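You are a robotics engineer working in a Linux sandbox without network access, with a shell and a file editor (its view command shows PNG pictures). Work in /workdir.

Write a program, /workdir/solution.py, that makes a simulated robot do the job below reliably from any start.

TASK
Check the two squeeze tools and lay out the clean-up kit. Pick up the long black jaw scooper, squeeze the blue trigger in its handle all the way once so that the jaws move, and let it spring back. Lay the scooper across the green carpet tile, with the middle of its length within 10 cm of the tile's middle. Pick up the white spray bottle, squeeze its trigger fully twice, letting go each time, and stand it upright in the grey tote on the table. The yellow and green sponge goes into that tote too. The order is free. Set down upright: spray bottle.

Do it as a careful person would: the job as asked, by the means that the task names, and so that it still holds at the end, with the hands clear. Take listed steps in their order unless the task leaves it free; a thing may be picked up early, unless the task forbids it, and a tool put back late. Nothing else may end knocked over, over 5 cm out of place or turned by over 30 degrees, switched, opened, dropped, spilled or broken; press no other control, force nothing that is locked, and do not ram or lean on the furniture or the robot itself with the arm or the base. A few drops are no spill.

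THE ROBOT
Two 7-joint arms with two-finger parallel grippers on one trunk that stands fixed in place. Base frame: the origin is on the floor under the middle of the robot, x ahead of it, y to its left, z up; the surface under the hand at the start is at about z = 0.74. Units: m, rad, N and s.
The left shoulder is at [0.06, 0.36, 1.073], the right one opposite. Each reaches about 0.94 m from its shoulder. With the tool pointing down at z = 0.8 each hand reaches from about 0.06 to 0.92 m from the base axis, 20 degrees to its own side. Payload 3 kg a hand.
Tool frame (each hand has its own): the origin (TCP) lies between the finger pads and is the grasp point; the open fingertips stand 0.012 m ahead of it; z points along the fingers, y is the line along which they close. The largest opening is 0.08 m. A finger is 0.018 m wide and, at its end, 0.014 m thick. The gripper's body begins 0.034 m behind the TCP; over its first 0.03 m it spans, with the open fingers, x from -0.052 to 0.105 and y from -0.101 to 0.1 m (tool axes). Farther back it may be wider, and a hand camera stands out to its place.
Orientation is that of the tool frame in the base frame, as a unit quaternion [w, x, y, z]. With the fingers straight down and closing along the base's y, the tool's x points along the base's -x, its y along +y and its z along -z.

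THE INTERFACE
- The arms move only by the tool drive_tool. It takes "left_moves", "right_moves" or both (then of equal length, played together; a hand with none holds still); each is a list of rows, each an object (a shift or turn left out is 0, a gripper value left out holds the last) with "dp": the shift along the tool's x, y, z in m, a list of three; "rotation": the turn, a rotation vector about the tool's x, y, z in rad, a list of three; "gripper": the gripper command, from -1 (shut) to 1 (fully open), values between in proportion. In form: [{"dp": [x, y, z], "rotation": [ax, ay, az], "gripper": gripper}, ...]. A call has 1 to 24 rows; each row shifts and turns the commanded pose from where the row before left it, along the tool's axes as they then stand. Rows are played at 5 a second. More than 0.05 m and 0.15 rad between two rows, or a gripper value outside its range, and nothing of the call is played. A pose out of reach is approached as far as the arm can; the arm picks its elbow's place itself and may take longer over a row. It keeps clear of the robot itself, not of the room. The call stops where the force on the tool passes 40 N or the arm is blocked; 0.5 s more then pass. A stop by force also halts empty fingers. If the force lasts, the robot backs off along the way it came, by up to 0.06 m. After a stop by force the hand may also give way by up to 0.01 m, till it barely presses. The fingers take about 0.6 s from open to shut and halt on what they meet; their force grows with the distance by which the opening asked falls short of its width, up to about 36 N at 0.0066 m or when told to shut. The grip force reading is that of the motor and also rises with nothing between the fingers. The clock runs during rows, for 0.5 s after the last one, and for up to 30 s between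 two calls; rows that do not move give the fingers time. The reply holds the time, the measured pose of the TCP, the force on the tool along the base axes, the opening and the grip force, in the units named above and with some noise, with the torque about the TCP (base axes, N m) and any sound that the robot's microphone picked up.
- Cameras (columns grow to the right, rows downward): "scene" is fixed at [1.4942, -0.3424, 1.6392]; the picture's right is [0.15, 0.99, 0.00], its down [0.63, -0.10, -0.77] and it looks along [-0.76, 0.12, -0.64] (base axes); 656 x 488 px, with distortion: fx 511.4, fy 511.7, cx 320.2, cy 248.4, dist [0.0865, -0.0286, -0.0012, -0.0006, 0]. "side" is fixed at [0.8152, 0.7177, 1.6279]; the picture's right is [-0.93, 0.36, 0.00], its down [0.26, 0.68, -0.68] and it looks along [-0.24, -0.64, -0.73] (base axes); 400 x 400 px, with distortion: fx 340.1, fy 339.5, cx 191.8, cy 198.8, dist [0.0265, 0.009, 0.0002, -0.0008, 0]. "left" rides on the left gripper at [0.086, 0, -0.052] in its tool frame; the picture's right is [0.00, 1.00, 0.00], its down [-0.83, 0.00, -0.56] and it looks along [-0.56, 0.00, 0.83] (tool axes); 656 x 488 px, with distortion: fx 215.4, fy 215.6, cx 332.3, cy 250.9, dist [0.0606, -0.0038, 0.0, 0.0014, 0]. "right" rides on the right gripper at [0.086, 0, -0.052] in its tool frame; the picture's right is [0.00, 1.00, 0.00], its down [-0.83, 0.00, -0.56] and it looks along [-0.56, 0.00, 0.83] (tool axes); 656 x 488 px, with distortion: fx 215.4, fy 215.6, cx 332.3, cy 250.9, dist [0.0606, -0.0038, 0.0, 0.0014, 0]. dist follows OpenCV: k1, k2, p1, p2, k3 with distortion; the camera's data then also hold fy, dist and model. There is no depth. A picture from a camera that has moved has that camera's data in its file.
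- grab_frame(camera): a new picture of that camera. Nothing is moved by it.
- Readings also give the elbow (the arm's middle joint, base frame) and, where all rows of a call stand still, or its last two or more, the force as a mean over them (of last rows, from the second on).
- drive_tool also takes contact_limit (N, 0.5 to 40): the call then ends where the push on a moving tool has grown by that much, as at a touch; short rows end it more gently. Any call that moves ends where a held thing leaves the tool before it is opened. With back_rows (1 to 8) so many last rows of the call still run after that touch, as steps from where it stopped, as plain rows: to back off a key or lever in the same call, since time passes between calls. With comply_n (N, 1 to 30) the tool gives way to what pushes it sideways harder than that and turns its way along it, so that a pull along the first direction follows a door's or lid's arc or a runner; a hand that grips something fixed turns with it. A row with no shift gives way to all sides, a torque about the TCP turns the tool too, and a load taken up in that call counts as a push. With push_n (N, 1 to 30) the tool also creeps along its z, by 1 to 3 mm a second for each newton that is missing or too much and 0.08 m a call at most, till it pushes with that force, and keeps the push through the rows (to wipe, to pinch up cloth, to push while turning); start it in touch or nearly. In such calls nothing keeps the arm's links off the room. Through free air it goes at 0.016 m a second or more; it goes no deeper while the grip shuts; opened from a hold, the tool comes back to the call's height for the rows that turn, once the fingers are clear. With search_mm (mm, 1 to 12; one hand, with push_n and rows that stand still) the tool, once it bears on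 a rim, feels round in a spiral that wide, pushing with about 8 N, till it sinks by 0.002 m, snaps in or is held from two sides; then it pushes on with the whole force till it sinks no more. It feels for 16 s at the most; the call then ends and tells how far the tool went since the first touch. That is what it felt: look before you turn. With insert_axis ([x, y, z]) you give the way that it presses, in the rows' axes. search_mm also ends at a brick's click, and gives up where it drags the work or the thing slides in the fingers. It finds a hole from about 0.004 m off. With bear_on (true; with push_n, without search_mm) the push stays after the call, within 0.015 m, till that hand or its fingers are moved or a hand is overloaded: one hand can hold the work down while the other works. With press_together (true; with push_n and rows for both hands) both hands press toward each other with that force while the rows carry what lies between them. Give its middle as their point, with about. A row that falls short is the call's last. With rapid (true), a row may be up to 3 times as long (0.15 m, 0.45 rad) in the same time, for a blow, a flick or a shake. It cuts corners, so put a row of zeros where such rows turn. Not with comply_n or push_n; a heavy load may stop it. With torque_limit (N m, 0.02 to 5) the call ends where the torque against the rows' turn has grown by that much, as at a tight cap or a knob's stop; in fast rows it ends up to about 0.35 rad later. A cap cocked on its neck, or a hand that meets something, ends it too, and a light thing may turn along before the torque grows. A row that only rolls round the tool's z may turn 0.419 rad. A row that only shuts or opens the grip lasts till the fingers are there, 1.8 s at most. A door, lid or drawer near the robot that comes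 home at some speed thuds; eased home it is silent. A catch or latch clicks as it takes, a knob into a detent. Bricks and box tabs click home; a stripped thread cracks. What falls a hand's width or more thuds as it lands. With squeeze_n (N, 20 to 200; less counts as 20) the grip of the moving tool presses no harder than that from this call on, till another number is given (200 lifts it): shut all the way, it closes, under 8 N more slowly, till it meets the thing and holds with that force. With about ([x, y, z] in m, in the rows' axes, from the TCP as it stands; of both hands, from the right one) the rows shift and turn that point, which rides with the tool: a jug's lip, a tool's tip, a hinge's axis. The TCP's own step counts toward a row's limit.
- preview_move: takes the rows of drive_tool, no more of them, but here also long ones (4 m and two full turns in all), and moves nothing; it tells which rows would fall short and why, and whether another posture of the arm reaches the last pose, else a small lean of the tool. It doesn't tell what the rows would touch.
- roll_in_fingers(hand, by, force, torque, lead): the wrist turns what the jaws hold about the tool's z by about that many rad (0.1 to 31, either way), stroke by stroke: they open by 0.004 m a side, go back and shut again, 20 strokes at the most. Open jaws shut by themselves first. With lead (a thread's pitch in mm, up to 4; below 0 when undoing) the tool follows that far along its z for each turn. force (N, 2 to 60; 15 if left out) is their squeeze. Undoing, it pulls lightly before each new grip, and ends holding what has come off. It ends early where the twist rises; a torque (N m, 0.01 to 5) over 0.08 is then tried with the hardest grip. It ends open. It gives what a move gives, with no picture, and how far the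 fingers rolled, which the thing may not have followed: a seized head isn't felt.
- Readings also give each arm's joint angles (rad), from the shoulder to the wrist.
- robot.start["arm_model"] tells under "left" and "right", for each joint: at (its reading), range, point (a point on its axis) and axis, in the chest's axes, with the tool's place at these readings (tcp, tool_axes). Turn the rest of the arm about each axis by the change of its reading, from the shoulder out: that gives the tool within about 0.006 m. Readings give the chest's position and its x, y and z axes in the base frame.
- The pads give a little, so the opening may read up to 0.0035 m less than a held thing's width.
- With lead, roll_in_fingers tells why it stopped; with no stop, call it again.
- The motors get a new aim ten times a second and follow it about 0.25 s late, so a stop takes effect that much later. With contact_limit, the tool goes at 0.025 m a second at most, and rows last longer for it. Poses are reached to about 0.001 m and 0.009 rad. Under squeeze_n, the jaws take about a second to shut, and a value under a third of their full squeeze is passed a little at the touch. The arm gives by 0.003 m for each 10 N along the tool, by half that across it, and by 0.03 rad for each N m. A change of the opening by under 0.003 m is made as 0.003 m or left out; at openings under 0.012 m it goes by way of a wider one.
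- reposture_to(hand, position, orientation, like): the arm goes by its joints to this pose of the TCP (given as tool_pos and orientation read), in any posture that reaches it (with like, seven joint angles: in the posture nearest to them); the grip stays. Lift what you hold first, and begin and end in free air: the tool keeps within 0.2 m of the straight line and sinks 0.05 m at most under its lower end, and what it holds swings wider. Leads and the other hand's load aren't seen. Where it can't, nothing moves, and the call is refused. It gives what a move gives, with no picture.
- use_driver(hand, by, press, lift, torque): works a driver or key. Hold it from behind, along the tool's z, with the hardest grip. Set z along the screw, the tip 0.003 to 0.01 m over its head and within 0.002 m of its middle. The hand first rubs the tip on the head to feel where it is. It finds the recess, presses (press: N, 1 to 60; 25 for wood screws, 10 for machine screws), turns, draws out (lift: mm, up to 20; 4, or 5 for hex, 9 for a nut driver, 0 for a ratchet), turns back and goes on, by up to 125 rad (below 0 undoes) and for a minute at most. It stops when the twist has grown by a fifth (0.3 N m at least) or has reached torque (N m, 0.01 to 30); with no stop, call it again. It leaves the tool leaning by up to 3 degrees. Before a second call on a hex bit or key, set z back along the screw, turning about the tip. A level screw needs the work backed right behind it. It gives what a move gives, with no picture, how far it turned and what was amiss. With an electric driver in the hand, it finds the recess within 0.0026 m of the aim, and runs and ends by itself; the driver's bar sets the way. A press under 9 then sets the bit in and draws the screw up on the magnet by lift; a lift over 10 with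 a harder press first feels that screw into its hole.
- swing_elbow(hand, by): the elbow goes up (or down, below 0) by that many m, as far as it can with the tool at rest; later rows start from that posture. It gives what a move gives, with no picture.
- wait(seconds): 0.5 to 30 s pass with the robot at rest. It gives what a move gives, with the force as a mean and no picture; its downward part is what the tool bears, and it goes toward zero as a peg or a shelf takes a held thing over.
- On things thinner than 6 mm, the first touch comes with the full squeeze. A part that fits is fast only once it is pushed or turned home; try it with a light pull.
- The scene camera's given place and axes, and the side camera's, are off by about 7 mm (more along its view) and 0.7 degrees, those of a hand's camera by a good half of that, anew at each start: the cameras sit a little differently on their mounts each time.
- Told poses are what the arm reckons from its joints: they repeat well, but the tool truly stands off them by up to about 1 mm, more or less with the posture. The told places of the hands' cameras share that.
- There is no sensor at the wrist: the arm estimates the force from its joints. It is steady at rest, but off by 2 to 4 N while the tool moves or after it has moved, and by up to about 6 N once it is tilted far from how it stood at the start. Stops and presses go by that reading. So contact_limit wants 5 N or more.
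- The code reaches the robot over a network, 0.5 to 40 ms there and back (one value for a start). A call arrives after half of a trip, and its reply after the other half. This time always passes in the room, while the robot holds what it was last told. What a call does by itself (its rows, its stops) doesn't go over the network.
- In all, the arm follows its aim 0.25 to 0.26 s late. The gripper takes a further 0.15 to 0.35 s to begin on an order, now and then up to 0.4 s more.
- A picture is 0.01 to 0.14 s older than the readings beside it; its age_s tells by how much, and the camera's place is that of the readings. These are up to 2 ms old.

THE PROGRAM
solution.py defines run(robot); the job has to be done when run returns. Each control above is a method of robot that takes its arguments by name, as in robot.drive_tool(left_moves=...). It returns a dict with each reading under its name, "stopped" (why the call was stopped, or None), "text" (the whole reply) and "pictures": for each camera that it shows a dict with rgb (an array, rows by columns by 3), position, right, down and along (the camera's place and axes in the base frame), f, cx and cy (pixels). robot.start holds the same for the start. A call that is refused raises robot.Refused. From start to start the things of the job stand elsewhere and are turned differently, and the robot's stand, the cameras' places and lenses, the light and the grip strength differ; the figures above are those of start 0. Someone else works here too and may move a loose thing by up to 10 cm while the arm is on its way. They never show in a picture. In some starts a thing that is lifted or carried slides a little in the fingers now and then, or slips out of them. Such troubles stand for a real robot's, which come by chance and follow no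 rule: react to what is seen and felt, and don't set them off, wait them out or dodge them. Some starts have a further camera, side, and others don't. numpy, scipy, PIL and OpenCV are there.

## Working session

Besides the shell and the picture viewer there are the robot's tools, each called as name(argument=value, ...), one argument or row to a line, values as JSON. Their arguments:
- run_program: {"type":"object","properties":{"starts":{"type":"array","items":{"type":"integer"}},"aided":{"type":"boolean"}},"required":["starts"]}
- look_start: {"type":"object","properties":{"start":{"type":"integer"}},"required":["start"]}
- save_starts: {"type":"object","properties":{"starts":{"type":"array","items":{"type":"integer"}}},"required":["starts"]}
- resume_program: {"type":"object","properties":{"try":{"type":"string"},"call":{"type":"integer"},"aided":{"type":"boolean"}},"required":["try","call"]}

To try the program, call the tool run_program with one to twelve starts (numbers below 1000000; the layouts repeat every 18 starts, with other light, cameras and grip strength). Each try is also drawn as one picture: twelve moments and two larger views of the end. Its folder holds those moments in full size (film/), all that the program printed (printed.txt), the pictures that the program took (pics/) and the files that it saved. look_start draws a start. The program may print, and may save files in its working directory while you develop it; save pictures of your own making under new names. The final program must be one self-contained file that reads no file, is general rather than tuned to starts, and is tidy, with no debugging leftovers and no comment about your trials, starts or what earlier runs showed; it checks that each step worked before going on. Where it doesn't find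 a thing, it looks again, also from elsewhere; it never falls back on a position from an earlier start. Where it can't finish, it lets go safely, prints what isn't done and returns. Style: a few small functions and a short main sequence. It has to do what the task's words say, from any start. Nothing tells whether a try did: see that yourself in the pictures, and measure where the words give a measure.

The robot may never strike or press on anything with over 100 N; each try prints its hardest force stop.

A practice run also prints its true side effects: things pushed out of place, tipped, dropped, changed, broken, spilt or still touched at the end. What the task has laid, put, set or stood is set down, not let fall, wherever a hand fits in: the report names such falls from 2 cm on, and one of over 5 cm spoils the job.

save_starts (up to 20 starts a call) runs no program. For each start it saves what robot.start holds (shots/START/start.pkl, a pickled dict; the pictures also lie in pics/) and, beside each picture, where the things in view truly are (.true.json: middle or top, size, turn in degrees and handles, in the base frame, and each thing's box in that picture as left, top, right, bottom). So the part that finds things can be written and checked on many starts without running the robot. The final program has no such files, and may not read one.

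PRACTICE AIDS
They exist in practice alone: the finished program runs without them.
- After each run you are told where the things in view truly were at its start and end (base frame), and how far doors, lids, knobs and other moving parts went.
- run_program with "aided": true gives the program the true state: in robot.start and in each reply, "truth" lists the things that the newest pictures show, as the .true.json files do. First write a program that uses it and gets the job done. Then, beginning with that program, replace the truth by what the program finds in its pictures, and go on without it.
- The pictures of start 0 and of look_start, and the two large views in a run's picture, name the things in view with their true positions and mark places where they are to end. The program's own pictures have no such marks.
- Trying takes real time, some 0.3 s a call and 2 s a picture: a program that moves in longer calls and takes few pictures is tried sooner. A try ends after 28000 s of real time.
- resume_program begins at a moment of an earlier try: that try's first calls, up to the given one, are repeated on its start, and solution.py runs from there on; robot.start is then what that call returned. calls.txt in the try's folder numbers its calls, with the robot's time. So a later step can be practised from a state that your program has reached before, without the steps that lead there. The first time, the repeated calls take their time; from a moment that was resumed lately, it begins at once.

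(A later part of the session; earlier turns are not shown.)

```bash
cd /workdir && cat dev/main.py
```

```text
"""Checks the spray bottle and the jaw scooper and lays out the clean-up kit.

Each thing is a model of coloured convex parts, which is searched for in the hand cameras' pictures and fitted
again from close by. Parts are given in mm, all else in m and rad.
"""
import itertools
from collections import namedtuple

import cv2
import numpy as np
from scipy.optimize import minimize
from scipy.spatial.transform import Rotation

X, Y, UP = np.eye(3)
TABLE, TOTE_FLOOR, RIM, BOTTLE_TOP = 0.74, 0.744, 0.92, 1.015
TRAVEL = 1.09
TRIES = 5


class Trouble(Exception):
    """A step did not go as planned."""


def require(condition, complaint):
    if not condition:
        raise Trouble(complaint)


# ---------------------------------------------------------------- geometry

def unit(v):
    return np.asarray(v, float) / np.linalg.norm(v)


def rot(vector):
    return Rotation.from_rotvec(vector).as_matrix()


def wrap(angle):
    return (angle + np.pi) % (2 * np.pi) - np.pi


def frame(z, y):
    z = unit(z)
    y = unit(y - z * np.dot(y, z))
    return np.c_[np.cross(y, z), y, z]


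def downward(yaw=0.0, pitch=0.0):
    return rot(UP * yaw) @ rot(Y * pitch) @ frame(-UP, Y)


class Pose:
    """A place p with axes R. Calling it takes points from its own frame to the outer one."""

    def __init__(self, p=(0, 0, 0), R=np.eye(3)):
        self.p, self.R = np.array(p, float), R
        self.yaw = np.arctan2(R[1, 0], R[0, 0])

    def __call__(self, points):
        return np.asarray(points, float) @ self.R.T + self.p

    def __mul__(self, other):
        return Pose(self(other.p), self.R @ other.R)

    def __add__(self, shift):
        return Pose(self.p + shift, self.R)

    def inverse(self):
        return Pose(-self.R.T @ self.p, self.R.T)

    def at_height(self, z):
        return Pose([*self.p[:2], z], self.R)


def flat(x, y, yaw=0.0, z=TABLE):
    return Pose([x, y, z], rot(UP * yaw))


def apart(a, b):
    return np.linalg.norm(a.p[:2] - b.p[:2])


def box(xs, ys, zs):
    return np.array(list(itertools.product(xs, ys, zs))) / 1000


def rod(a, b, radius):
    turns = np.arange(12) * np.pi / 6
    ring = radius * np.c_[np.cos(turns), np.sin(turns)] @ np.linalg.svd([np.subtract(b, a)])[2][1:]
    return np.r_[ring + a, ring + b] / 1000


def slab(outline, half):
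    return np.array([(x, y, z) for x, z in outline for y in (-half, half)]) / 1000


def rails(course, radius):
    return [('black', rod((a, side * v, 0), (b, side * w, 0), radius))
            for side in (-1, 1) for (a, v), (b, w) in zip(course, course[1:])]


def placed(pose, parts):
    return [(colour, pose(part)) for colour, part in parts]


# ---------------------------------------------------------------- the things

# marks: the parts to search for; sides: how often a thing looks the same in a turn; half: its outline on the table
Thing = namedtuple('Thing', 'name parts marks sides half likeness')

PADS = [('black', box((-8, 8.5), (40 * side, 49 * side), (-6.2, 8.5))) for side in (-1, 1)]
CARPET = [('green', box((-160, 160), (-130, 130), (5,)))]
FOAM = [('yellow', box((-46, 46), (-31, 31), (0, 24))), ('green', box((-46, 46), (-31, 31), (24, 32)))]
TOTE_RIM = [('white', box(xs, ys, (180,))) for s in (-1, 1)
            for xs, ys in (((-160, 160), (139 * s, 149 * s)), ((169 * s, 179 * s), (-130, 130)))]

# The bottle's frame has its origin in the middle of the base, and the nozzle toward -x.
SPRAYER = [('white', slab([(-44, 246), (-44, 270), (18, 270), (34, 261), (42, 235)], 11)),
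           ('green', box((-58, -44), (-7, 7), (251, 267))),
           ('green', slab([(-40, 247), (-33, 247), (-40, 222), (-47, 222)], 6)),
           ('green', slab([(-47, 222), (-40, 222), (-39, 202), (-44, 202)], 6)),
           ('green', rod((0, 0, 210), (0, 0, 231), 16))]
SHOULDER = [('white', rod((0, 0, 180), (0, 0, 210), 13.5)),
            ('white', np.r_[rod((0, 0, 90), (0, 0, 108), 54) * [1, 0.53, 1], rod((0, 0, 176), (0, 0, 177), 15)])]
HEAD_HEIGHT, COLLAR = 0.254, np.array([0.016, 0, 0.214])

# The scooper's frame has its origin in the grip bar, and the jaws toward -x.
HANDLE = (rails([(0, 38), (-6, 47), (-18, 50), (-190, 50), (-232, 39), (-338, 39)], 7)
          + rails([(-65, 35), (-185, 35), (-222, 20), (-240, 20)], 2.5)
          + [('black', rod((0, -37, 0), (0, 37, 0), 12)), ('blue', rod((-63.5, -33, 0), (-63.5, 33, 0), 7)),
             ('black', box((-164, -155), (-45, 45), (-5, 5))), ('black', box((-135, -129), (-35, 35), (-3, 3))),
             ('black', box((-324, -236), (-38, 38), (-15, 15)))])
SHAFT = (rails([(-338, 39), (-385, 50), (-570, 50)], 7) + rails([(-324, 20), (-348, 20), (-385, 35), (-555, 35)], 2.5)
         + [('black', box((-398, -389), (-45, 45), (-5, 5))), ('black', box((-518, -511), (-35, 35), (-3, 3)))])
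SCOOPER_AT_REST = Pose([0.33, 0, 0.012], rot(Y * 0.104))
CROSSBAR = Pose([-0.3935, 0, -0.002], frame(-UP, X))
FRAME = placed(SCOOPER_AT_REST, HANDLE + SHAFT)

TILE = Thing('tile', CARPET, CARPET, 2, (0.16, 0.13), 0.25)
SPONGE = Thing('sponge', FOAM, FOAM, 2, (0.048, 0.032), 0.37)
TOTE = Thing('tote', TOTE_RIM, TOTE_RIM, 2, (0.18, 0.15), 0.27)
BOTTLE = Thing('spray bottle', SPRAYER, SPRAYER[:2], 1, (0.056, 0.03), 0.27)
SCOOPER = Thing('scooper', FRAME, FRAME, 1, (0.345, 0.06), 0.23)


# ---------------------------------------------------------------- seeing

FAINT = {'green': 0.2, 'yellow': 0.2, 'blue': 0.2, 'black': 0.15, 'white': 0.05}


def fill(image, pixels, ink):
    cv2.fillConvexPoly(image, cv2.convexHull(np.int32(np.clip(pixels, -5000, 5000) * 16)), ink, cv2.LINE_AA, 4)


def contrast(image, valid, blur):
    around = cv2.GaussianBlur(image * valid, (0, 0), blur) / (cv2.GaussianBlur(valid, (0, 0), blur) + 1e-6)
    return (image - around) * valid


class View:
    """A picture without distortion, as maps of how much each pixel shows of each colour."""

    def __init__(self, picture, white, shift):
        self.K = np.array([[picture['f'], 0, picture['cx']], [0, picture['fy'], picture['cy']], [0, 0, 1]])
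        self.camera = Pose(picture['position'], np.transpose([picture[k] for k in ('right', 'down', 'along')])) + shift
        rgb = cv2.GaussianBlur(np.float32(picture['rgb']), (0, 0), 0.7)
        rgba = cv2.undistort(np.dstack([rgb, np.ones_like(rgb[..., 0])]), self.K, np.array(picture['dist']))
        self.valid = np.float32(cv2.erode(rgba[..., 3], np.ones((5, 5))) > 0.99)
        self.white = self.table_colour(rgba[..., :3]) if white is None else white
        r, g, b = np.float32(rgba[..., :3] / self.white).transpose(2, 0, 1)
        maps = {'green': (g - np.maximum(r, b)) / (g + 0.1) / 0.2 - 0.2,
                'yellow': (np.minimum(r, g) - b) / (r + 0.1) / 0.3 - 0.3,
                'blue': (b - np.maximum(r, g)) / (b + 0.1) / 0.2 - 0.3,
                'black': (0.8 - np.maximum.reduce([r, 1.3 * g - 0.3 * r, b])) / 0.5,
                'white': np.minimum.reduce([r, g, b]) / 1.3}
        self.maps = {colour: np.clip(values, 0, 1) for colour, values in maps.items()}

    def table_colour(self, rgb):
        samples = self.on_plane(rgb, TABLE, np.arange(0.35, 0.75, 0.01), np.arange(-0.6, 0.5, 0.01)).reshape(-1, 3)
        samples = samples[samples.min(1) > 0]
        return np.median(samples[samples.min(1) >= np.median(samples.min(1))], axis=0)

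    def project(self, points):
        q = self.camera.inverse()(points)
        return q[..., :2] / np.maximum(q[..., 2:], 0.005) * self.K.diagonal()[:2] + self.K[:2, 2]

    def on_plane(self, image, z, xs, ys):
        grid = np.stack(np.meshgrid(xs, ys, [z], indexing='ij'), -1)[:, :, 0]
        return cv2.remap(image, np.float32(self.project(grid)), None, cv2.INTER_LINEAR)

    def hide(self, points):
        fill(self.valid, self.project(points), 0)


class Patch:
    """The piece of a view round a model, on which that model can be drawn in poses nearby."""

    def __init__(self, view, parts, pose, blur):
        colours = sorted({colour for colour, _ in parts})
        parts = sorted(parts, key=lambda part: -np.linalg.norm(pose(part[1].mean(0)) - view.camera.p))
        self.view, self.blur = view, blur
        self.inks = [[255 * (colour == c) for c in colours] for colour, _ in parts]
        self.points = np.concatenate([part for _, part in parts])
        self.cuts = np.cumsum([len(part) for _, part in parts])[:-1]
        pixels = view.project(pose(self.points))
        self.corner = np.clip(pixels.min(0) - 30, 0, np.subtract(view.valid.shape[::-1], 2)).astype(int)
        end = np.maximum(pixels.max(0) + 30, self.corner + 2).astype(int)
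        crop = np.s_[self.corner[1]:end[1], self.corner[0]:end[0]]
        self.valid = view.valid[crop]
        self.gains = np.dstack([np.tanh(contrast(view.maps[c][crop], self.valid, blur) / FAINT[c]) for c in colours])

    def draw(self, pose):
        image = np.zeros(self.gains.shape, np.uint8)
        for pixels, ink in zip(np.split(self.view.project(pose(self.points)) - self.corner, self.cuts), self.inks):
            fill(image, pixels, ink)
        return image

    def likeness(self, pose):
        """The share of the model's outline that the picture bears out."""
        drawn = np.float32(self.draw(pose)) / 255
        ideal = np.dstack([contrast(layer, self.valid, self.blur) for layer in drawn.transpose(2, 0, 1)])
        return np.vdot(ideal, self.gains) / (abs(ideal).sum() + 10)


def fit(views, parts, pose, free='xyZ', blurs=(8, 4)):
    """Shifts (xyz) and turns (XYZ) a model about its own axes till it best covers its colours in the views."""
    points = np.concatenate([part for _, part in parts])
    middle = points.mean(0)
    pixel = min(np.linalg.norm(pose(middle) - view.camera.p) / view.K[0, 0] for view in views)
    steps = np.diag([pixel] * 3 + [pixel / points.std(0).max()] * 3)[['xyzXYZ'.index(k) for k in free]]

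    def moved(values):
        shift, turn = np.split(values @ steps, 2)
        return pose * Pose(middle + shift - rot(turn) @ middle, rot(turn))

    def cost(values):
        trial = moved(values)
        return -sum(np.vdot(patch.draw(trial), patch.gains) for patch in patches)

    best = np.zeros(len(free))
    for blur in blurs:
        patches = [Patch(view, parts, moved(best), blur) for view in views]
        for size in (blur, -blur / 3):
            simplex = best + size * np.eye(len(free) + 1, len(free), -1)
            best = minimize(cost, best, method='Nelder-Mead',
                            options={'initial_simplex': simplex, 'xatol': 0.1, 'fatol': np.inf}).x
    return moved(best), np.mean(sorted(patch.likeness(moved(best)) for patch in patches)[-2:])


def scan(views, thing, middle, spread):
    """Yields the likeliest places of a thing, from the views laid out flat at the heights of its parts."""
    radius = max(np.hypot(*part.T[:2]).max() for _, part in thing.marks)
    cell = np.clip(radius / 40, 0.004, 0.007)
    blur = max(2.0, thing.half[1] / cell / 6)
    xs, ys = (np.arange(m - s - radius, m + s + radius, cell) for m, s in zip(middle, spread))
    yaws = np.arange(0, 2 * np.pi / thing.sides, min(0.17, 3 * cell / radius))
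    keys = [(colour, round(part[:, 2].max(), 2)) for colour, part in thing.marks]
    layers = {}
    for colour, z in set(keys):
        valid = [view.on_plane(view.valid, TABLE + z, xs, ys) for view in views]
        maps = [view.on_plane(view.maps[colour], TABLE + z, xs, ys) for view in views]
        gains = [np.tanh(contrast(m, v, blur) / FAINT[colour]) for m, v in zip(maps, valid)]
        layers[colour, z] = sum(gains) / np.sqrt(sum(valid) + 1e-3)
    half = int(radius / cell + 3 * blur)
    scores = np.zeros((len(yaws), len(xs), len(ys)), np.float32)
    for score, yaw in zip(scores, yaws):
        stencils = {key: np.zeros((2 * half + 1,) * 2, np.uint8) for key in layers}
        for key, (_, part) in zip(keys, thing.marks):
            fill(stencils[key], flat(0, 0, yaw)(part)[:, 1::-1] / cell + half, 255)
        for key, stencil in stencils.items():
            ideal = np.float32(stencil) - cv2.GaussianBlur(np.float32(stencil), (0, 0), blur)
            score += cv2.filter2D(layers[key], -1, ideal / abs(ideal).sum(), borderType=cv2.BORDER_CONSTANT)
    for _ in range(3):
        k, i, j = np.unravel_index(scores.argmax(), scores.shape)
        yield flat(xs[i], ys[j], yaws[k])
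        scores[np.ix_(np.cos(yaws - yaws[k]) > 0.8, abs(xs - xs[i]) < 0.025, abs(ys - ys[j]) < 0.025)] = -np.inf


def find(views, thing, near=None):
    """The pose of a thing anywhere on the table, or near where it was; None if it is not seen."""
    guesses = scan(views, thing, (0.6, -0.1), (0.42, 0.68)) if near is None else scan(views, thing, near.p, (0.12, 0.12))
    guesses = list(guesses) + ([] if near is None else [near])
    fits = [fit(views, thing.parts, guess, blurs=(7,) if thing is TILE else (4,)) for guess in guesses]
    pose, likeness = max(zip(fits, (0.05, 0, 0, 0.03)), key=lambda item: item[0][1] + item[1])[0]
    return pose if likeness > thing.likeness else None


# ---------------------------------------------------------------- the hands

class Hand:
    def __init__(self, robot, name):
        self.robot, self.name, self.side = robot, name, 1 if name == 'left' else -1
        self.shoulder = np.array([0.06, 0.36 * self.side, 1.073])
        self.home = Pose([0.42, 0.45 * self.side, 1.2], downward())
        self.white, self.camera_error = None, None
        self.command = 0.08
        self.put_back = None
        self.read(robot.start)

    def read(self, reply):
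        def reading(key):
            return reply[f'{self.name}_{key}']
        self.pose = Pose(reading('tool_pos'), Rotation.from_quat(np.roll(reading('orientation'), -1)).as_matrix())
        self.width, self.force = reading('gripper_width'), reading('gripper_force')
        self.roll = reading('joint angles')[6]

    def bearing(self, pose):
        return np.arctan2(*(pose.p - self.shoulder)[1::-1])

    def wrist(self, pose):
        """The wrist's centre, and the way from the tool's axis to it."""
        inward = frame(pose.R[:, 2], self.shoulder - pose.p)[:, 1]
        return pose([0, 0, -0.207]) + 0.088 * inward, inward

    def reach_left(self, pose):
        return 0.715 - np.linalg.norm(self.wrist(pose)[0] - self.shoulder)

    def roll_left(self, pose):
        yaw = np.arctan2(-pose.R[0, 1], pose.R[1, 1])
        return 2.86 - abs(wrap(self.side * (yaw - self.bearing(pose)) + 0.785))

    def balls(self, pose):
        """Centres and radii of balls that outline the gripper, the wrist and the forearm."""
        wrist, inward = self.wrist(pose)
        span = self.shoulder - wrist
        bend = np.arccos(np.clip((span @ span + 0.393 ** 2 - 0.326 ** 2) / (2 * 0.393 * np.linalg.norm(span)), -1, 1))
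        forearm = frame(span, UP) @ [0, np.sin(bend), np.cos(bend)]
        bulge = wrist + 0.075 * np.cross(inward, pose.R[:, 2])
        links = [pose([0, 0, -0.15]), pose([0, 0, -0.22]), wrist, bulge, bulge + 0.08 * forearm,
                 wrist + 0.1 * forearm, wrist + 0.2 * forearm]
< truncated lines 333-489 >
...(height))
                    hand.carry(hand.put_back.at_height(height))
                    hand.set_down(hand.put_back)
            except Trouble as trouble:
                print(f'While putting a thing back: {trouble}')
            hand.put_back = None
            hand.grip(0.08)
            hand.drive(hand.rows(hand.pose * Pose([0, 0, -0.06]), 0.02))
            hand.drive(hand.rows(hand.pose.at_height(max(TRAVEL, hand.pose.p[2])), 0.04))
            hand.drive(hand.rows(hand.home, 0.045))


def outline(thing, pose):
    return pose(box(np.linspace(-1, 1, 9) * thing.half[0], np.linspace(-1, 1, 3) * thing.half[1], (0,)) * 1000)


def gaps(points, thing, pose):
    """How far points lie outside a thing's outline, seen from above; below 0 inside it."""
    q = abs(pose.inverse()(points)[:, :2]) - thing.half


def arm_gap(hand, pose, thing, where):
    """How far an arm stays from the standing bottle or from the tote's walls."""
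    centres, radii = hand.balls(pose)
    across = gaps(centres, thing, where)
    across, top = (abs(across + 0.009) - 0.009, RIM) if thing is TOTE else (across, BOTTLE_TOP)
    return (np.hypot(np.maximum(across, 0), np.maximum(centres[:, 2] - top, 0)) - radii).min()


def in_tote(bench, thing):
    return gaps(bench[thing].p[None], TOTE, bench[TOTE])[0] < -0.02


def squeeze(hand, widths):
    """Closes the fingers on a trigger while the finger at +y stays put, and opens them again.

    Returns the narrowest opening reached.
    """
    start, shift = hand.pose, 0.0
    for width in widths[1:]:
        shift = (widths[0] - width) / 2 - (start.inverse() * hand.pose).p[1]
        hand.grip(width, np.clip(shift, 0.0002, 0.005))
    hand.grip(0.0)
    narrowest = hand.width
    hand.grip(0.08)
    hand.move(start, 0.005)
    return narrowest


# ---------------------------------------------------------------- the spray bottle

def head_grasp(hand, bottle):
    grasps = [bottle * Pose(UP * HEAD_HEIGHT, downward(yaw)) for yaw in (0, np.pi)]
    return max(grasps, key=lambda grasp: min(hand.roll_left(grasp), hand.roll_left(Pose([0.42, -0.2, 1], grasp.R))))


def low_way_gap(bench, bottle, goal):
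    shifts = np.linspace(0.1, 1, 12)[:, None] * (goal.p - bottle.p)
    return gaps((outline(BOTTLE, bottle) + shifts[:, None]).reshape(-1, 3), TOTE, bench[TOTE]).min()


def free_spot(bench, bottle):
    """A level place for the bottle, nozzle ahead, within reach of both hands and out of the sponge's way."""
    def merit(spot):
        base = outline(BOTTLE, spot)
        tile = gaps(base, TILE, bench[TILE])
        room = [max(tile.min(), -tile.max() - 0.005) + 0.015, gaps(base, SCOOPER, bench[SCOOPER]).min(),
                gaps(base, TOTE, bench[TOTE]).min() - 0.03, low_way_gap(bench, bottle, spot) + 0.015,
                bench.left.reach_left(spot * Pose(UP * 0.46, downward())), apart(spot, bench[SPONGE]) - 0.22]
        return np.minimum(np.subtract(room, 0.03), 0).sum() - 0.03 * apart(spot, flat(0.42, -0.15))
    return max((flat(x, y, np.pi) for x in (0.39, 0.42, 0.45) for y in np.arange(-0.34, -0.09, 0.02)), key=merit)


def fetch_bottle(bench):
    """Takes the bottle by its head and brings it over a free spot. Returns the hand's pose when it stands there."""
    hand = bench.left
    spot = free_spot(bench, bench[BOTTLE])
    bottle = bench.approach(hand, BOTTLE, lambda b: head_grasp(hand, b) * Pose([0, 0, -0.115], rot(Y * 0.35)))
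    grasp = head_grasp(hand, bottle)
    hand.take(grasp, 0.0, 0.024, BOTTLE.name)
    bench[BOTTLE] = None
    lift = UP * (0.045 if low_way_gap(bench, bottle, spot) > 0.005 else RIM - TABLE + 0.035)
    rest = spot * bottle.inverse() * grasp
    hand.carry(grasp + lift, 0.015)
    hand.carry(Pose(rest.p, grasp.R) + lift)
    hand.put_back = rest
    hand.carry(rest + UP * 0.045)
    return spot, rest


def inspect_bottle(bench, expected):
    """Looks at the held bottle with the right hand, and checks that it still hangs well in the left one."""
    bench.right.move(trigger_grasp(expected) * Pose([0, 0, -0.12]))
    bottle, likeness = fit([bench.right.look()], SPRAYER + SHOULDER, expected, 'xzY', (14, 4))
    require(likeness > 0.15, 'the bottle is not to be seen in the hand')
    require(abs(bottle.p[2] - expected.p[2]) < 0.009 and bottle.R[2, 2] > np.cos(0.07), 'the bottle slid in the fingers')
    return bottle


def trigger_grasp(bottle):
    return bottle * Pose(COLLAR - X * 0.032, frame(-Y, X))


def check_bottle(bench, expected):
    """Squeezes the held bottle's trigger with the right hand till it has gone all the way twice."""
    hand = bench.right
    beside = Pose(trigger_grasp(expected).p + [0, -0.22, 0.08], frame([0, 1, -1], -X))
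    hand.travel(beside)
    bottle = inspect_bottle(bench, expected)
    while bench.squeezes[BOTTLE.name] < 2:
        hand.move(trigger_grasp(bottle), 0.015)
        narrowest = squeeze(hand, (0.064, 0.064, 0.060, 0.056, 0.053))
        require(0.047 < narrowest < 0.055, "the bottle's trigger did not go all the way")
        bench.squeezes[BOTTLE.name] += 1
        bottle = inspect_bottle(bench, expected)
    hand.move(beside)


def bottle_place(bench, hold):
    """Where the bottle stands clear of the tote's walls and the sponge, and the hand's pose high over that place."""
    hand, tote = bench.left, bench[TOTE]

    def over(place, lean):
        axis = np.cross(UP, unit((hand.shoulder - place.p) * [1, 1, 0]))
        return Pose([*place.p[:2], RIM + 0.03 + 0.05 * lean], rot(axis * lean) @ place.R) * hold

    def merit(choice):
        place, lean = choice
        base = outline(BOTTLE, place)
        room = [-gaps(base, TOTE, tote).max() - 0.018, gaps(base, SPONGE, bench[SPONGE]).min(),
                hand.reach_left(over(place, lean)) + 0.015, hand.roll_left(place * hold) / 10]
        turn = abs(wrap(place.yaw - np.pi))
        return min(*room, 0.028) - 0.02 * lean - 0.002 * turn - 0.02 * apart(place, hand.pose)
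    places = (tote * flat(x, y, yaw, TOTE_FLOOR - TABLE) for x in np.linspace(-0.112, 0.112, 11)
              for y in np.linspace(-0.096, 0.096, 13) for yaw in np.arange(4) * np.pi / 2)
    place, lean = max(itertools.product(places, (0, 0.08, 0.16)), key=merit)
    return place, over(place, lean)


def do_bottle(bench):
    hand = bench.left
    if not in_tote(bench, BOTTLE) or bench.squeezes[BOTTLE.name] < 2:
        spot, rest = fetch_bottle(bench)
        hold = spot.inverse() * rest
        check_bottle(bench, hand.pose * hold.inverse())
        recheck_tote(bench)
        place, over = bottle_place(bench, hold)
        hand.carry(hand.pose.at_height(over.p[2]), 0.035)
        hand.carry(over, 0.03)
        hand.put_back = place * hold
        hand.set_down(place * hold)
        bench[BOTTLE] = place.at_height(TABLE)
        bench.approach(hand, BOTTLE, lambda _: place * hold * Pose([0, 0, -0.115], rot(Y * 0.2)))
    require(in_tote(bench, BOTTLE), 'the bottle does not stand in the tote')


# ---------------------------------------------------------------- the sponge

def sponge_grasp(bench, sponge):
    hand = bench.left

    def merit(choice):
        grasp = sponge * Pose(UP * 0.024, downward(*choice))
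        room = [arm_gap(hand, grasp, TOTE, bench[TOTE]), hand.reach_left(grasp), hand.roll_left(grasp) / 20]
        return min(*room, 0.03) - 0.03 * abs(choice[1]) + 0.001 * hand.roll_left(grasp)
    return sponge * Pose(UP * 0.024, downward(*max(itertools.product((0, np.pi), (0, -0.15, 0.15)), key=merit)))


def sponge_release(bench):
    """The hand's pose for setting the sponge down near the tote's middle, as clear of the walls as can be."""
    hand, tote = bench.left, bench[TOTE]

    def pose(x, y, yaw, pitch):
        return tote * Pose([x, y, TOTE_FLOOR - TABLE + 0.026 + 0.04 * abs(pitch)], downward(yaw, pitch))

    def merit(choice):
        release = pose(*choice)
        room = [arm_gap(hand, release, TOTE, tote), hand.reach_left(release) + 0.01, hand.roll_left(release) / 20]
        return min(room) - 0.03 * abs(choice[3]) - 0.1 * np.hypot(*choice[:2])
    shifts = np.linspace(-0.04, 0.04, 9)
    return pose(*max(itertools.product(shifts, shifts, np.arange(4) * np.pi / 2, (0, -0.1, -0.2)), key=merit))


def recheck_tote(bench):
    """Sees with the right hand whether the tote has been moved; a sponge in it has gone along."""
    before, filled = bench[TOTE], in_tote(bench, SPONGE)
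    now = bench.glance(bench.right, TOTE, [0.62, -0.42, 1.22])
    if filled:
        turn = wrap(2 * (now.yaw - before.yaw)) / 2
        bench[SPONGE] = flat(*now.p[:2], before.yaw + turn) * before.inverse() * bench[SPONGE]


def bottle_in_the_way(bench):
    poses = sponge_grasp(bench, bench[SPONGE]), sponge_release(bench)
    return min(arm_gap(bench.left, pose, BOTTLE, bench[BOTTLE]) for pose in poses) < 0.05


def do_sponge(bench):
    hand = bench.left
    if not in_tote(bench, SPONGE):
        if bottle_in_the_way(bench):
            spot, rest = fetch_bottle(bench)
            hand.set_down(rest)
            bench[BOTTLE] = spot
        sponge = bench.approach(hand, SPONGE, lambda s: sponge_grasp(bench, s).at_height(1.06) * Pose(R=rot(Y * 0.25)))
        require(arm_gap(hand, sponge_grasp(bench, sponge), BOTTLE, bench[BOTTLE]) > 0.02, 'the bottle is in the way')
        hand.take(sponge_grasp(bench, sponge), 0.048, 0.048, SPONGE.name)
        hand.carry(hand.pose.at_height(1.07), 0.035)
        recheck_tote(bench)
        release = sponge_release(bench)
        hand.carry(release.at_height(1.07), 0.035)
        hand.put_back = release
        hand.set_down(release, press=0.0)
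        bench[SPONGE] = flat(*release.p[:2], release.yaw)
        bench.approach(hand, SPONGE, lambda _: release.at_height(1.06) * Pose(R=rot(Y * 0.25)))
    require(in_tote(bench, SPONGE), 'the sponge does not lie in the tote')


# ---------------------------------------------------------------- the scooper

def crossbar_grasp(scooper):
    return scooper * SCOOPER_AT_REST * CROSSBAR


def hook(along, height, tilt):
    """The left hand's pose in the scooper's frame, given the tip of the finger that goes behind the trigger."""
    return Pose([along, 0, height], rot(Y * -tilt) @ frame(-UP, X)) * Pose([0, 0.04, -0.012])


def squeeze_spot(bench):
    """Where the scooper is held in the air, so that the left hand gets at its handle clear of tote and bottle."""
    def merit(spot):
        pose = spot * SCOOPER_AT_REST * hook(-0.06, -0.012, 0)
        room = [arm_gap(bench.left, pose, thing, bench[thing]) for thing in (TOTE, BOTTLE)]
        room += [bench.left.reach_left(pose), gaps(outline(SCOOPER, spot), TOTE, bench[TOTE]).min()]
        return min(*room, 0.05) - 0.05 * apart(spot, bench[TILE])
    return max((flat(x, y, np.pi / 2, TABLE + 0.11) for x in (0.41, 0.45, 0.49) for y in np.arange(-0.56, -0.4, 0.02)),
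               key=merit)


def find_handle(bench):
    """Measures the held scooper's handle with the left hand, first from above and then from close by."""
    expected = handle = bench.right.pose * CROSSBAR.inverse()
    for height, go in ((0.2, bench.left.travel), (0.09, bench.left.move)):
        go(handle * Pose([-0.05, -0.03, height], frame(-UP, X) @ rot(Y * 0.25)))
        handle, likeness = fit([bench.left.look()], HANDLE, handle, 'xyzYZ', (10, 3))
        require(likeness > 0.18 and np.linalg.norm(handle.p - expected.p) < 0.03, 'the scooper slid in the fingers')
    return handle


def check_scooper(bench):
    """The handle is wider than the fingers open, so one finger hooks the trigger and draws it in a little first."""
    hand, handle = bench.left, find_handle(bench)
    way = [handle * hook(*stage) for stage in ((-0.078, 0.03, 0.3), (-0.078, -0.005, 0.3), (-0.06, -0.006, 0.3))]
    for pose, step in zip(way, (0.03, 0.01, 0.005)):
        hand.move(pose, step)
    hand.move(handle * hook(-0.061, -0.012, 0), 0.005)
    narrowest = squeeze(hand, (0.066, 0.072, 0.064, 0.059, 0.054, 0.05))
    bench.squeezes[SCOOPER.name] += 0.044 < narrowest < 0.052
    for pose in (way[2], handle * hook(-0.076, -0.002, 0.3), way[0]):
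        hand.move(pose, 0.006)
    require(bench.squeezes[SCOOPER.name], "the scooper's trigger did not go all the way")


def scooper_place(bench, tile, origin):
    """Across the tile's middle, clear of the tote, and with the jaws no nearer the table's edges than need be."""
    def merit(place):
        room = gaps(outline(SCOOPER, place), TOTE, bench[TOTE]).min()
        outward = max(origin.p[1] - place.p[1], 0) + max(0.43 - place.p[0], 0)
        return 4 * min(room, 0.04) - outward - 0.3 * apart(place, tile) - 0.1 * abs(place.yaw - np.pi / 2)
    return max((flat(tile.p[0] + x, tile.p[1] + y, np.pi / 2 + turn) for x in (-0.025, 0, 0.025)
                for y in np.linspace(-0.04, 0.04, 9) for turn in np.linspace(-0.45, 0.45, 7)), key=merit)


def do_scooper(bench):
    hand = bench.right
    if not bench.squeezes[SCOOPER.name] or apart(bench[SCOOPER], bench[TILE]) > 0.06:
        spot = squeeze_spot(bench)
        origin = bench.approach(hand, SCOOPER, lambda s: crossbar_grasp(s) * Pose([0, 0, -0.22], rot(Y * 0.3)))
        bench[SCOOPER] = None
        hand.grip(0.04)
        hand.take(crossbar_grasp(origin), 0.0, 0.01, SCOOPER.name)
        hand.carry(hand.pose + UP * 0.11, 0.015)
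        hand.carry(crossbar_grasp(spot))
        if not bench.squeezes[SCOOPER.name]:
            check_scooper(bench)
        place = crossbar_grasp(scooper_place(bench, bench.glance(bench.left, TILE, [0.47, -0.08, 1.17]), origin))
        hand.carry(place + UP * 0.08)
        hand.put_back = place
        hand.set_down(place, opening=0.04)
        hand.grip(0.08)
        bench.left.travel(bench.left.home)
        views = [hand.look_from([x, place.p[1] + 0.08, 1.24], place.p + Y * 0.08) for x in (0.4, 0.55)]
        bench[SCOOPER], bench[TILE] = find(views, SCOOPER), find(views, TILE)
    require(apart(bench[SCOOPER], bench[TILE]) < 0.06, "the scooper does not lie on the tile's middle")


# ---------------------------------------------------------------- the job

def attempt(bench, step):
    """Does a step; after trouble it frees the hands, looks at the table anew and begins the step again."""
    for _ in range(TRIES):
        try:
            step(bench)
            return True
        except Trouble as trouble:
            print(f'Trouble: {trouble}')
            bench.let_go()
            bench.survey(TOTE, TILE, SCOOPER, SPONGE, BOTTLE)
    return False


def run(robot):
    bench = Bench(robot)
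    bench.survey(TOTE, TILE, SCOOPER, SPONGE, BOTTLE)
    steps = {'sponge in the tote': do_sponge,
             'spray bottle squeezed twice and stood in the tote': do_bottle,
             'scooper squeezed once and laid across the tile': do_scooper}
    for task, step in steps.items():
        print('Done:' if attempt(bench, step) else 'NOT DONE:', task)
    bench.let_go()
```

```bash
cd /workdir && cat dev/harness.py dev/mk.sh dev/logs.py dev/mont.py; ls runs
```

```text
# ---- development logging
import pickle as _pk, time as _tm, traceback as _tb, sys as _sys
np.set_printoptions(precision=3, suppress=True, linewidth=200)
_log = open('log.txt', 'w'); _L = []; _T = [0.0]
def _say(*a): print('%6.1f' % _T[0], *a, file=_log, flush=True)
def _who(): return '>'.join(f.name for f in _tb.extract_stack()[:-2] if f.name not in ('run', '<module>', 'attempt', 'drive', '_run', 'wrapped') and 'solution' in f.filename)[-48:]
class _Robot:
    def __init__(s, r): s.r = r; s.start = r.start; s.Refused = r.Refused; s.last = r.start; s.n = 0
    def __getattr__(s, k):
        def wrapped(**kw):
            rep = getattr(s.r, k)(**kw); s.n += 1
            if k == 'grab_frame':
                h = kw['camera']; _L.append((s.n, h, rep['pictures'][h], rep.get('truth'), s.last.get(h + '_tool_pos'), s.last.get(h + '_orientation'), s.last.get(h + '_gripper_width'), _who()))
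                _say('#%d' % s.n, 'pic', len(_L) - 1, h, _who())
            elif 'left_tool_pos' in rep:
                s.last = rep; _T[0] = rep['time_s']; h = 'right' if 'right_moves' in kw or kw.get('hand') == 'right' else 'left'
                _say('#%d' % s.n, h[0], _who(), np.array(rep[h + '_tool_pos']), 'w%.4f' % rep[h + '_gripper_width'], 'g%.0f' % rep[h + '_gripper_force'], 'F', np.round(rep[h + '_wrist_force']).astype(int), 'q', np.round(rep[h + '_joint angles'], 1), ('!! ' + rep['stopped'].split('): ')[-1][:48]) if rep['stopped'] else '', rep.get('heard') or '')
            return rep
        return wrapped
_fit = fit
def fit(views, parts, pose, free='xyZ', blurs=(8, 4)):
    p, q = _fit(views, parts, pose, free, blurs)
    if free != 'xyZ': _say('   fit', free, 'd', (pose.inverse() * p).p * 1000, 'rot', np.degrees(Rotation.from_matrix(pose.R.T @ p.R).as_rotvec()).round(1), 'q%.2f' % q)
    _Q.append(q); return p, q
_Q = []; _find = find
def find(views, thing, near=None):
    _Q.clear(); p = _find(views, thing, near)
    _say('   find', thing.name, p and (p.p[:2], round(float(np.degrees(p.yaw)))), 'moved %.3f' % apart(p, near) if p and near else '', 'q', np.round(_Q, 2)); return p
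_require = require
def require(c, complaint):
    if not c: _say('TROUBLE', complaint)
    _require(c, complaint)
_run = run
def run(robot):
    try: _run(_Robot(robot))
    finally:
        _say('END cpu', _tm.process_time()); _pk.dump(_L, open('log.pkl', 'wb'))
#!/bin/sh
cd /workdir; if [ "$1" = final ]; then cp dev/main.py solution.py; else cat dev/main.py dev/harness.py > solution.py; fi; python -m py_compile solution.py; rm -rf __pycache__
import pickle,glob,numpy as np,cv2,os
from PIL import Image, ImageDraw
np.set_printoptions(precision=4,suppress=True,linewidth=170)
def runs(pat='00[67]_*'):
    return sorted(glob.glob('/workdir/runs/'+pat),key=lambda s:(s.split('/')[-1][:3],int(s.split('start')[-1])))
def load(r): return pickle.load(open(r+'/log.pkl','rb'))
def tr(e,name):
    for t in e[3] or []:
        if t['name']==name: return t
def sheet(ims,out='/workdir/out/a.png',cols=3,sc=1.0,labels=None):
    ims=[Image.fromarray(np.ascontiguousarray(i)).convert('RGB') for i in ims]
    w=int(max(i.width for i in ims)*sc); h=int(max(i.height for i in ims)*sc)
    W=Image.new('RGB',(w*cols,h*((len(ims)+cols-1)//cols)))
    for k,im in enumerate(ims):
        im=im.resize((int(im.width*sc),int(im.height*sc)),Image.LANCZOS)
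        if labels: ImageDraw.Draw(im).text((3,3),labels[k],fill=(255,0,0))
        W.paste(im,(w*(k%cols),h*(k//cols)))
    W.save(out)
import sys
from PIL import Image, ImageDraw
out=sys.argv[1]; cols=int(sys.argv[2]); sc=float(sys.argv[3]); fs=sys.argv[4:]
ims=[Image.open(f).convert('RGB') for f in fs]
w,h=int(656*sc),int(488*sc)
W=Image.new('RGB',(w*cols,h*((len(ims)+cols-1)//cols)))
for i,(im,f) in enumerate(zip(ims,fs)):
    k=min(w/im.width,h/im.height); im=im.resize((int(im.width*k),int(im.height*k)),Image.LANCZOS)
    ImageDraw.Draw(im).text((3,3),'/'.join(f.split('/')[-3:]),fill=(255,0,0))
    W.paste(im,(w*(i%cols),h*(i//cols)))
W.save(out)
002_start0
003_start0
004_start0
005_start0
006_start1
006_start2
006_start3
006_start4
006_start5
006_start6
007_start10
007_start11
007_start12
007_start13
007_start14
007_start15
007_start16
007_start17
007_start21
007_start7
007_start8
007_start9
```

```bash
cd /workdir && sed -n 325,495p dev/main.py
```

```text
        wrist, inward = self.wrist(pose)
        span = self.shoulder - wrist
        bend = np.arccos(np.clip((span @ span + 0.393 ** 2 - 0.326 ** 2) / (2 * 0.393 * np.linalg.norm(span)), -1, 1))
        forearm = frame(span, UP) @ [0, np.sin(bend), np.cos(bend)]
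        bulge = wrist + 0.075 * np.cross(inward, pose.R[:, 2])
        links = [pose([0, 0, -0.15]), pose([0, 0, -0.22]), wrist, bulge, bulge + 0.08 * forearm,
                 wrist + 0.1 * forearm, wrist + 0.2 * forearm]
        body = pose(box((-52, 0, 52, 105), (-101, -50, 0, 50, 101), (-34, -90)))
        return np.r_[body, links], np.r_[np.zeros(len(body)), np.full(len(links), 0.056)]

    def rows(self, goal, step):
        """Rows along the straight line to a goal, rolling the way that keeps the last joint in its range."""
        turn = self.pose.R.T @ goal.R
        roll = 2 * np.arctan2(*Rotation.from_matrix(turn).as_quat()[2:])
        joint = self.roll - self.side * (self.bearing(goal) - self.bearing(self.pose))
        roll = -self.side * (wrap(joint - self.side * roll + 0.785) - 0.785 - joint)
        swing = Rotation.from_matrix(turn @ rot(-UP * roll)).as_rotvec()
        shift = goal.p - self.pose.p
        count = int(max(np.linalg.norm(shift) / step, (np.linalg.norm(swing) + abs(roll)) / 0.14)) + 1
        axes = [self.pose.R @ rot(swing * t) @ rot(UP * roll * t) for t in np.linspace(0, 1, count + 1)]
        return [{'dp': (a.T @ shift / count).tolist(), 'rotation': Rotation.from_matrix(a.T @ b).as_rotvec().tolist()}
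                for a, b in zip(axes, axes[1:])]

    def drive(self, rows, **options):
        """Plays rows, and tells why they were stopped, if they were."""
        for first in range(0, len(rows), 24):
            reply = self.robot.drive_tool(**{f'{self.name}_moves': rows[first:first + 24]}, **options)
            self.read(reply)
            if reply['stopped']:
                return reply['stopped']
        return None

    def move(self, goal, step=0.045, **options):
        stop = self.drive(self.rows(goal, step), **options)
        require(not stop, stop)
        require(np.linalg.norm(self.pose.p - goal.p) < 0.012, f'the {self.name} hand fell short of its goal')

    def travel(self, goal):
        """Goes to a pose by way of the free air above all things."""
        if self.pose.p[2] < TRAVEL - 0.01:
            self.move(self.pose.at_height(TRAVEL))
        if goal.p[2] < TRAVEL:
            self.move(goal.at_height(TRAVEL))
        self.move(goal)

    def grip(self, width, shift=0.0):
        self.command = width
        if self.drive([{'gripper': width / 0.04 - 1, 'dp': [0, shift, 0]}] + [{}] * (2 if shift else 5)):
            self.drive([{'gripper': width / 0.04 - 1}] + [{}] * 3)

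    def holds(self):
        return self.width > 0.004 and self.force > 1.5 and self.command < 0.06

    def take(self, goal, width, expected, what):
        """Goes down to a grasp, closes the fingers and checks that they met the thing."""
        self.move(goal + UP * 0.035, 0.03)
        self.move(goal, 0.01, contact_limit=10)
        self.put_back = goal
        self.grip(width)
        require(self.holds() and abs(self.width - expected) < 0.004, f'the fingers missed the {what}')

    def carry(self, goal, step=0.025):
        """Moves with a load. After a jolt that leaves it in the fingers, the move goes on once more."""
        if self.drive(self.rows(goal, step)):
            self.grip(self.command)
            require(self.holds(), 'the load slipped out of the fingers')
            self.move(goal, step / 2)
        require(self.holds(), 'the load slipped out of the fingers')
        require(np.linalg.norm(self.pose.p - goal.p) < 0.012, f'the {self.name} hand fell short of its goal')

    def set_down(self, goal, opening=0.08, press=0.012):
        """Lowers the load till something bears it, lets go and draws back upward."""
        self.carry(goal + UP * 0.03)
        for _ in range(3):
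            height = self.pose.p[2]
            stop = self.drive(self.rows(goal + UP * -press, 0.005), contact_limit=6)
            if not stop or height - self.pose.p[2] < 0.003:
                break
        self.grip(opening)
        self.put_back = None
        self.move(self.pose + UP * 0.06, 0.02)

    def look(self):
        picture = self.robot.grab_frame(camera=self.name)['pictures'][self.name]
        if self.camera_error is None:
            self.calibrate(picture)
        view = View(picture, self.white, self.pose.R @ -self.camera_error)
        for side in (-1, 1):
            inner = side * self.width * 500
            view.hide(self.pose(box((-10, 10), (inner - side, inner + side * 15), (-8, 10))))
            view.hide(self.pose(np.r_[box((-10, 10), (inner + side * 6, inner + side * 18), (-5,)),
                                      box((-14, 14), (inner + side * 12, inner + side * 48), (-50,))]))
        view.valid[430:] = 0
        return view

    def calibrate(self, picture):
        """Takes the table's colour as white, and the camera's true place from where it shows the open pads."""
        view = View(picture, None, 0.0)
        pads = fit([view], PADS, self.pose, 'xyz', (8, 3))[0]
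        self.white, self.camera_error = view.white, (self.pose.inverse() * pads).p

    def look_from(self, place, target):
        self.travel(Pose(place, frame(np.subtract(target, place), Y) @ rot(Y * 0.594)))
        return self.look()


# ---------------------------------------------------------------- the work place

class Bench:
    """Both hands, where each thing was last seen, and how often each trigger has been squeezed."""

    def __init__(self, robot):
        self.left, self.right = Hand(robot, 'left'), Hand(robot, 'right')
        self.seen = {}
        self.squeezes = {BOTTLE.name: 0, SCOOPER.name: 0}
        self.shifts = itertools.cycle([0.0, 0.09, -0.07])

    def __getitem__(self, thing):
        for _ in range(3):
            if not self.seen.get(thing.name):
                self.survey(thing)
        require(self.seen[thing.name], f'the {thing.name} is not to be seen')
        return self.seen[thing.name]

    def __setitem__(self, thing, pose):
        self.seen[thing.name] = pose

    def survey(self, *things):
        """Looks over the table with the free hands, from other places each time."""
        x, views = 0.5 + next(self.shifts), []
        for hand, other, ys in ((self.right, self.left, (-0.15, -0.45)), (self.left, self.right, (0.12, 0.38))):
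            if not hand.holds():
                if not other.holds() and other.pose.p[1] * other.side < 0.3:
                    other.travel(other.home)
                views += [hand.look_from([x, y, 1.26], [x + 0.1, y, TABLE]) for y in ys if
                          abs(y - other.pose.p[1]) > 0.25 or other.pose.p[2] < 1.0]
        for thing in things:
            self[thing] = find(views, thing)

    def approach(self, hand, thing, viewpoint):
        """Brings a hand over a thing, till the thing is seen from there where it was expected."""
        for _ in range(5):
            guess = self[thing]
            hand.travel(viewpoint(guess))
            self[thing] = seen = find([hand.look()], thing, guess)
            if seen and apart(seen, guess) < 0.02 and abs(wrap(thing.sides * (seen.yaw - guess.yaw))) < 0.3:
                return seen
        raise Trouble(f'the {thing.name} is not where it seemed to be')

    def glance(self, hand, thing, place):
        """Checks from the side that a thing has not been moved, and notes its new place if it has."""
        before = self[thing]
        now = find([hand.look_from(place, before.p)], thing, before)
        if not now or apart(now, before) > 0.02:
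            self[thing] = now
        return self[thing]

    def let_go(self):
        """Frees both hands, putting back what they hold, and takes them out of the way."""
        for hand in sorted((self.left, self.right), key=lambda h: h.put_back is not None):
            try:
                if hand.put_back and hand.holds():
                    height = max(hand.pose.p[2], hand.put_back.p[2]) + 0.03
                    hand.carry(hand.pose.at_height(height))
                    hand.carry(hand.put_back.at_height(height))
                    hand.set_down(hand.put_back)
            except Trouble as trouble:
                print(f'While putting a thing back: {trouble}')
            hand.put_back = None
            hand.grip(0.08)
            hand.drive(hand.rows(hand.pose * Pose([0, 0, -0.06]), 0.02))
```

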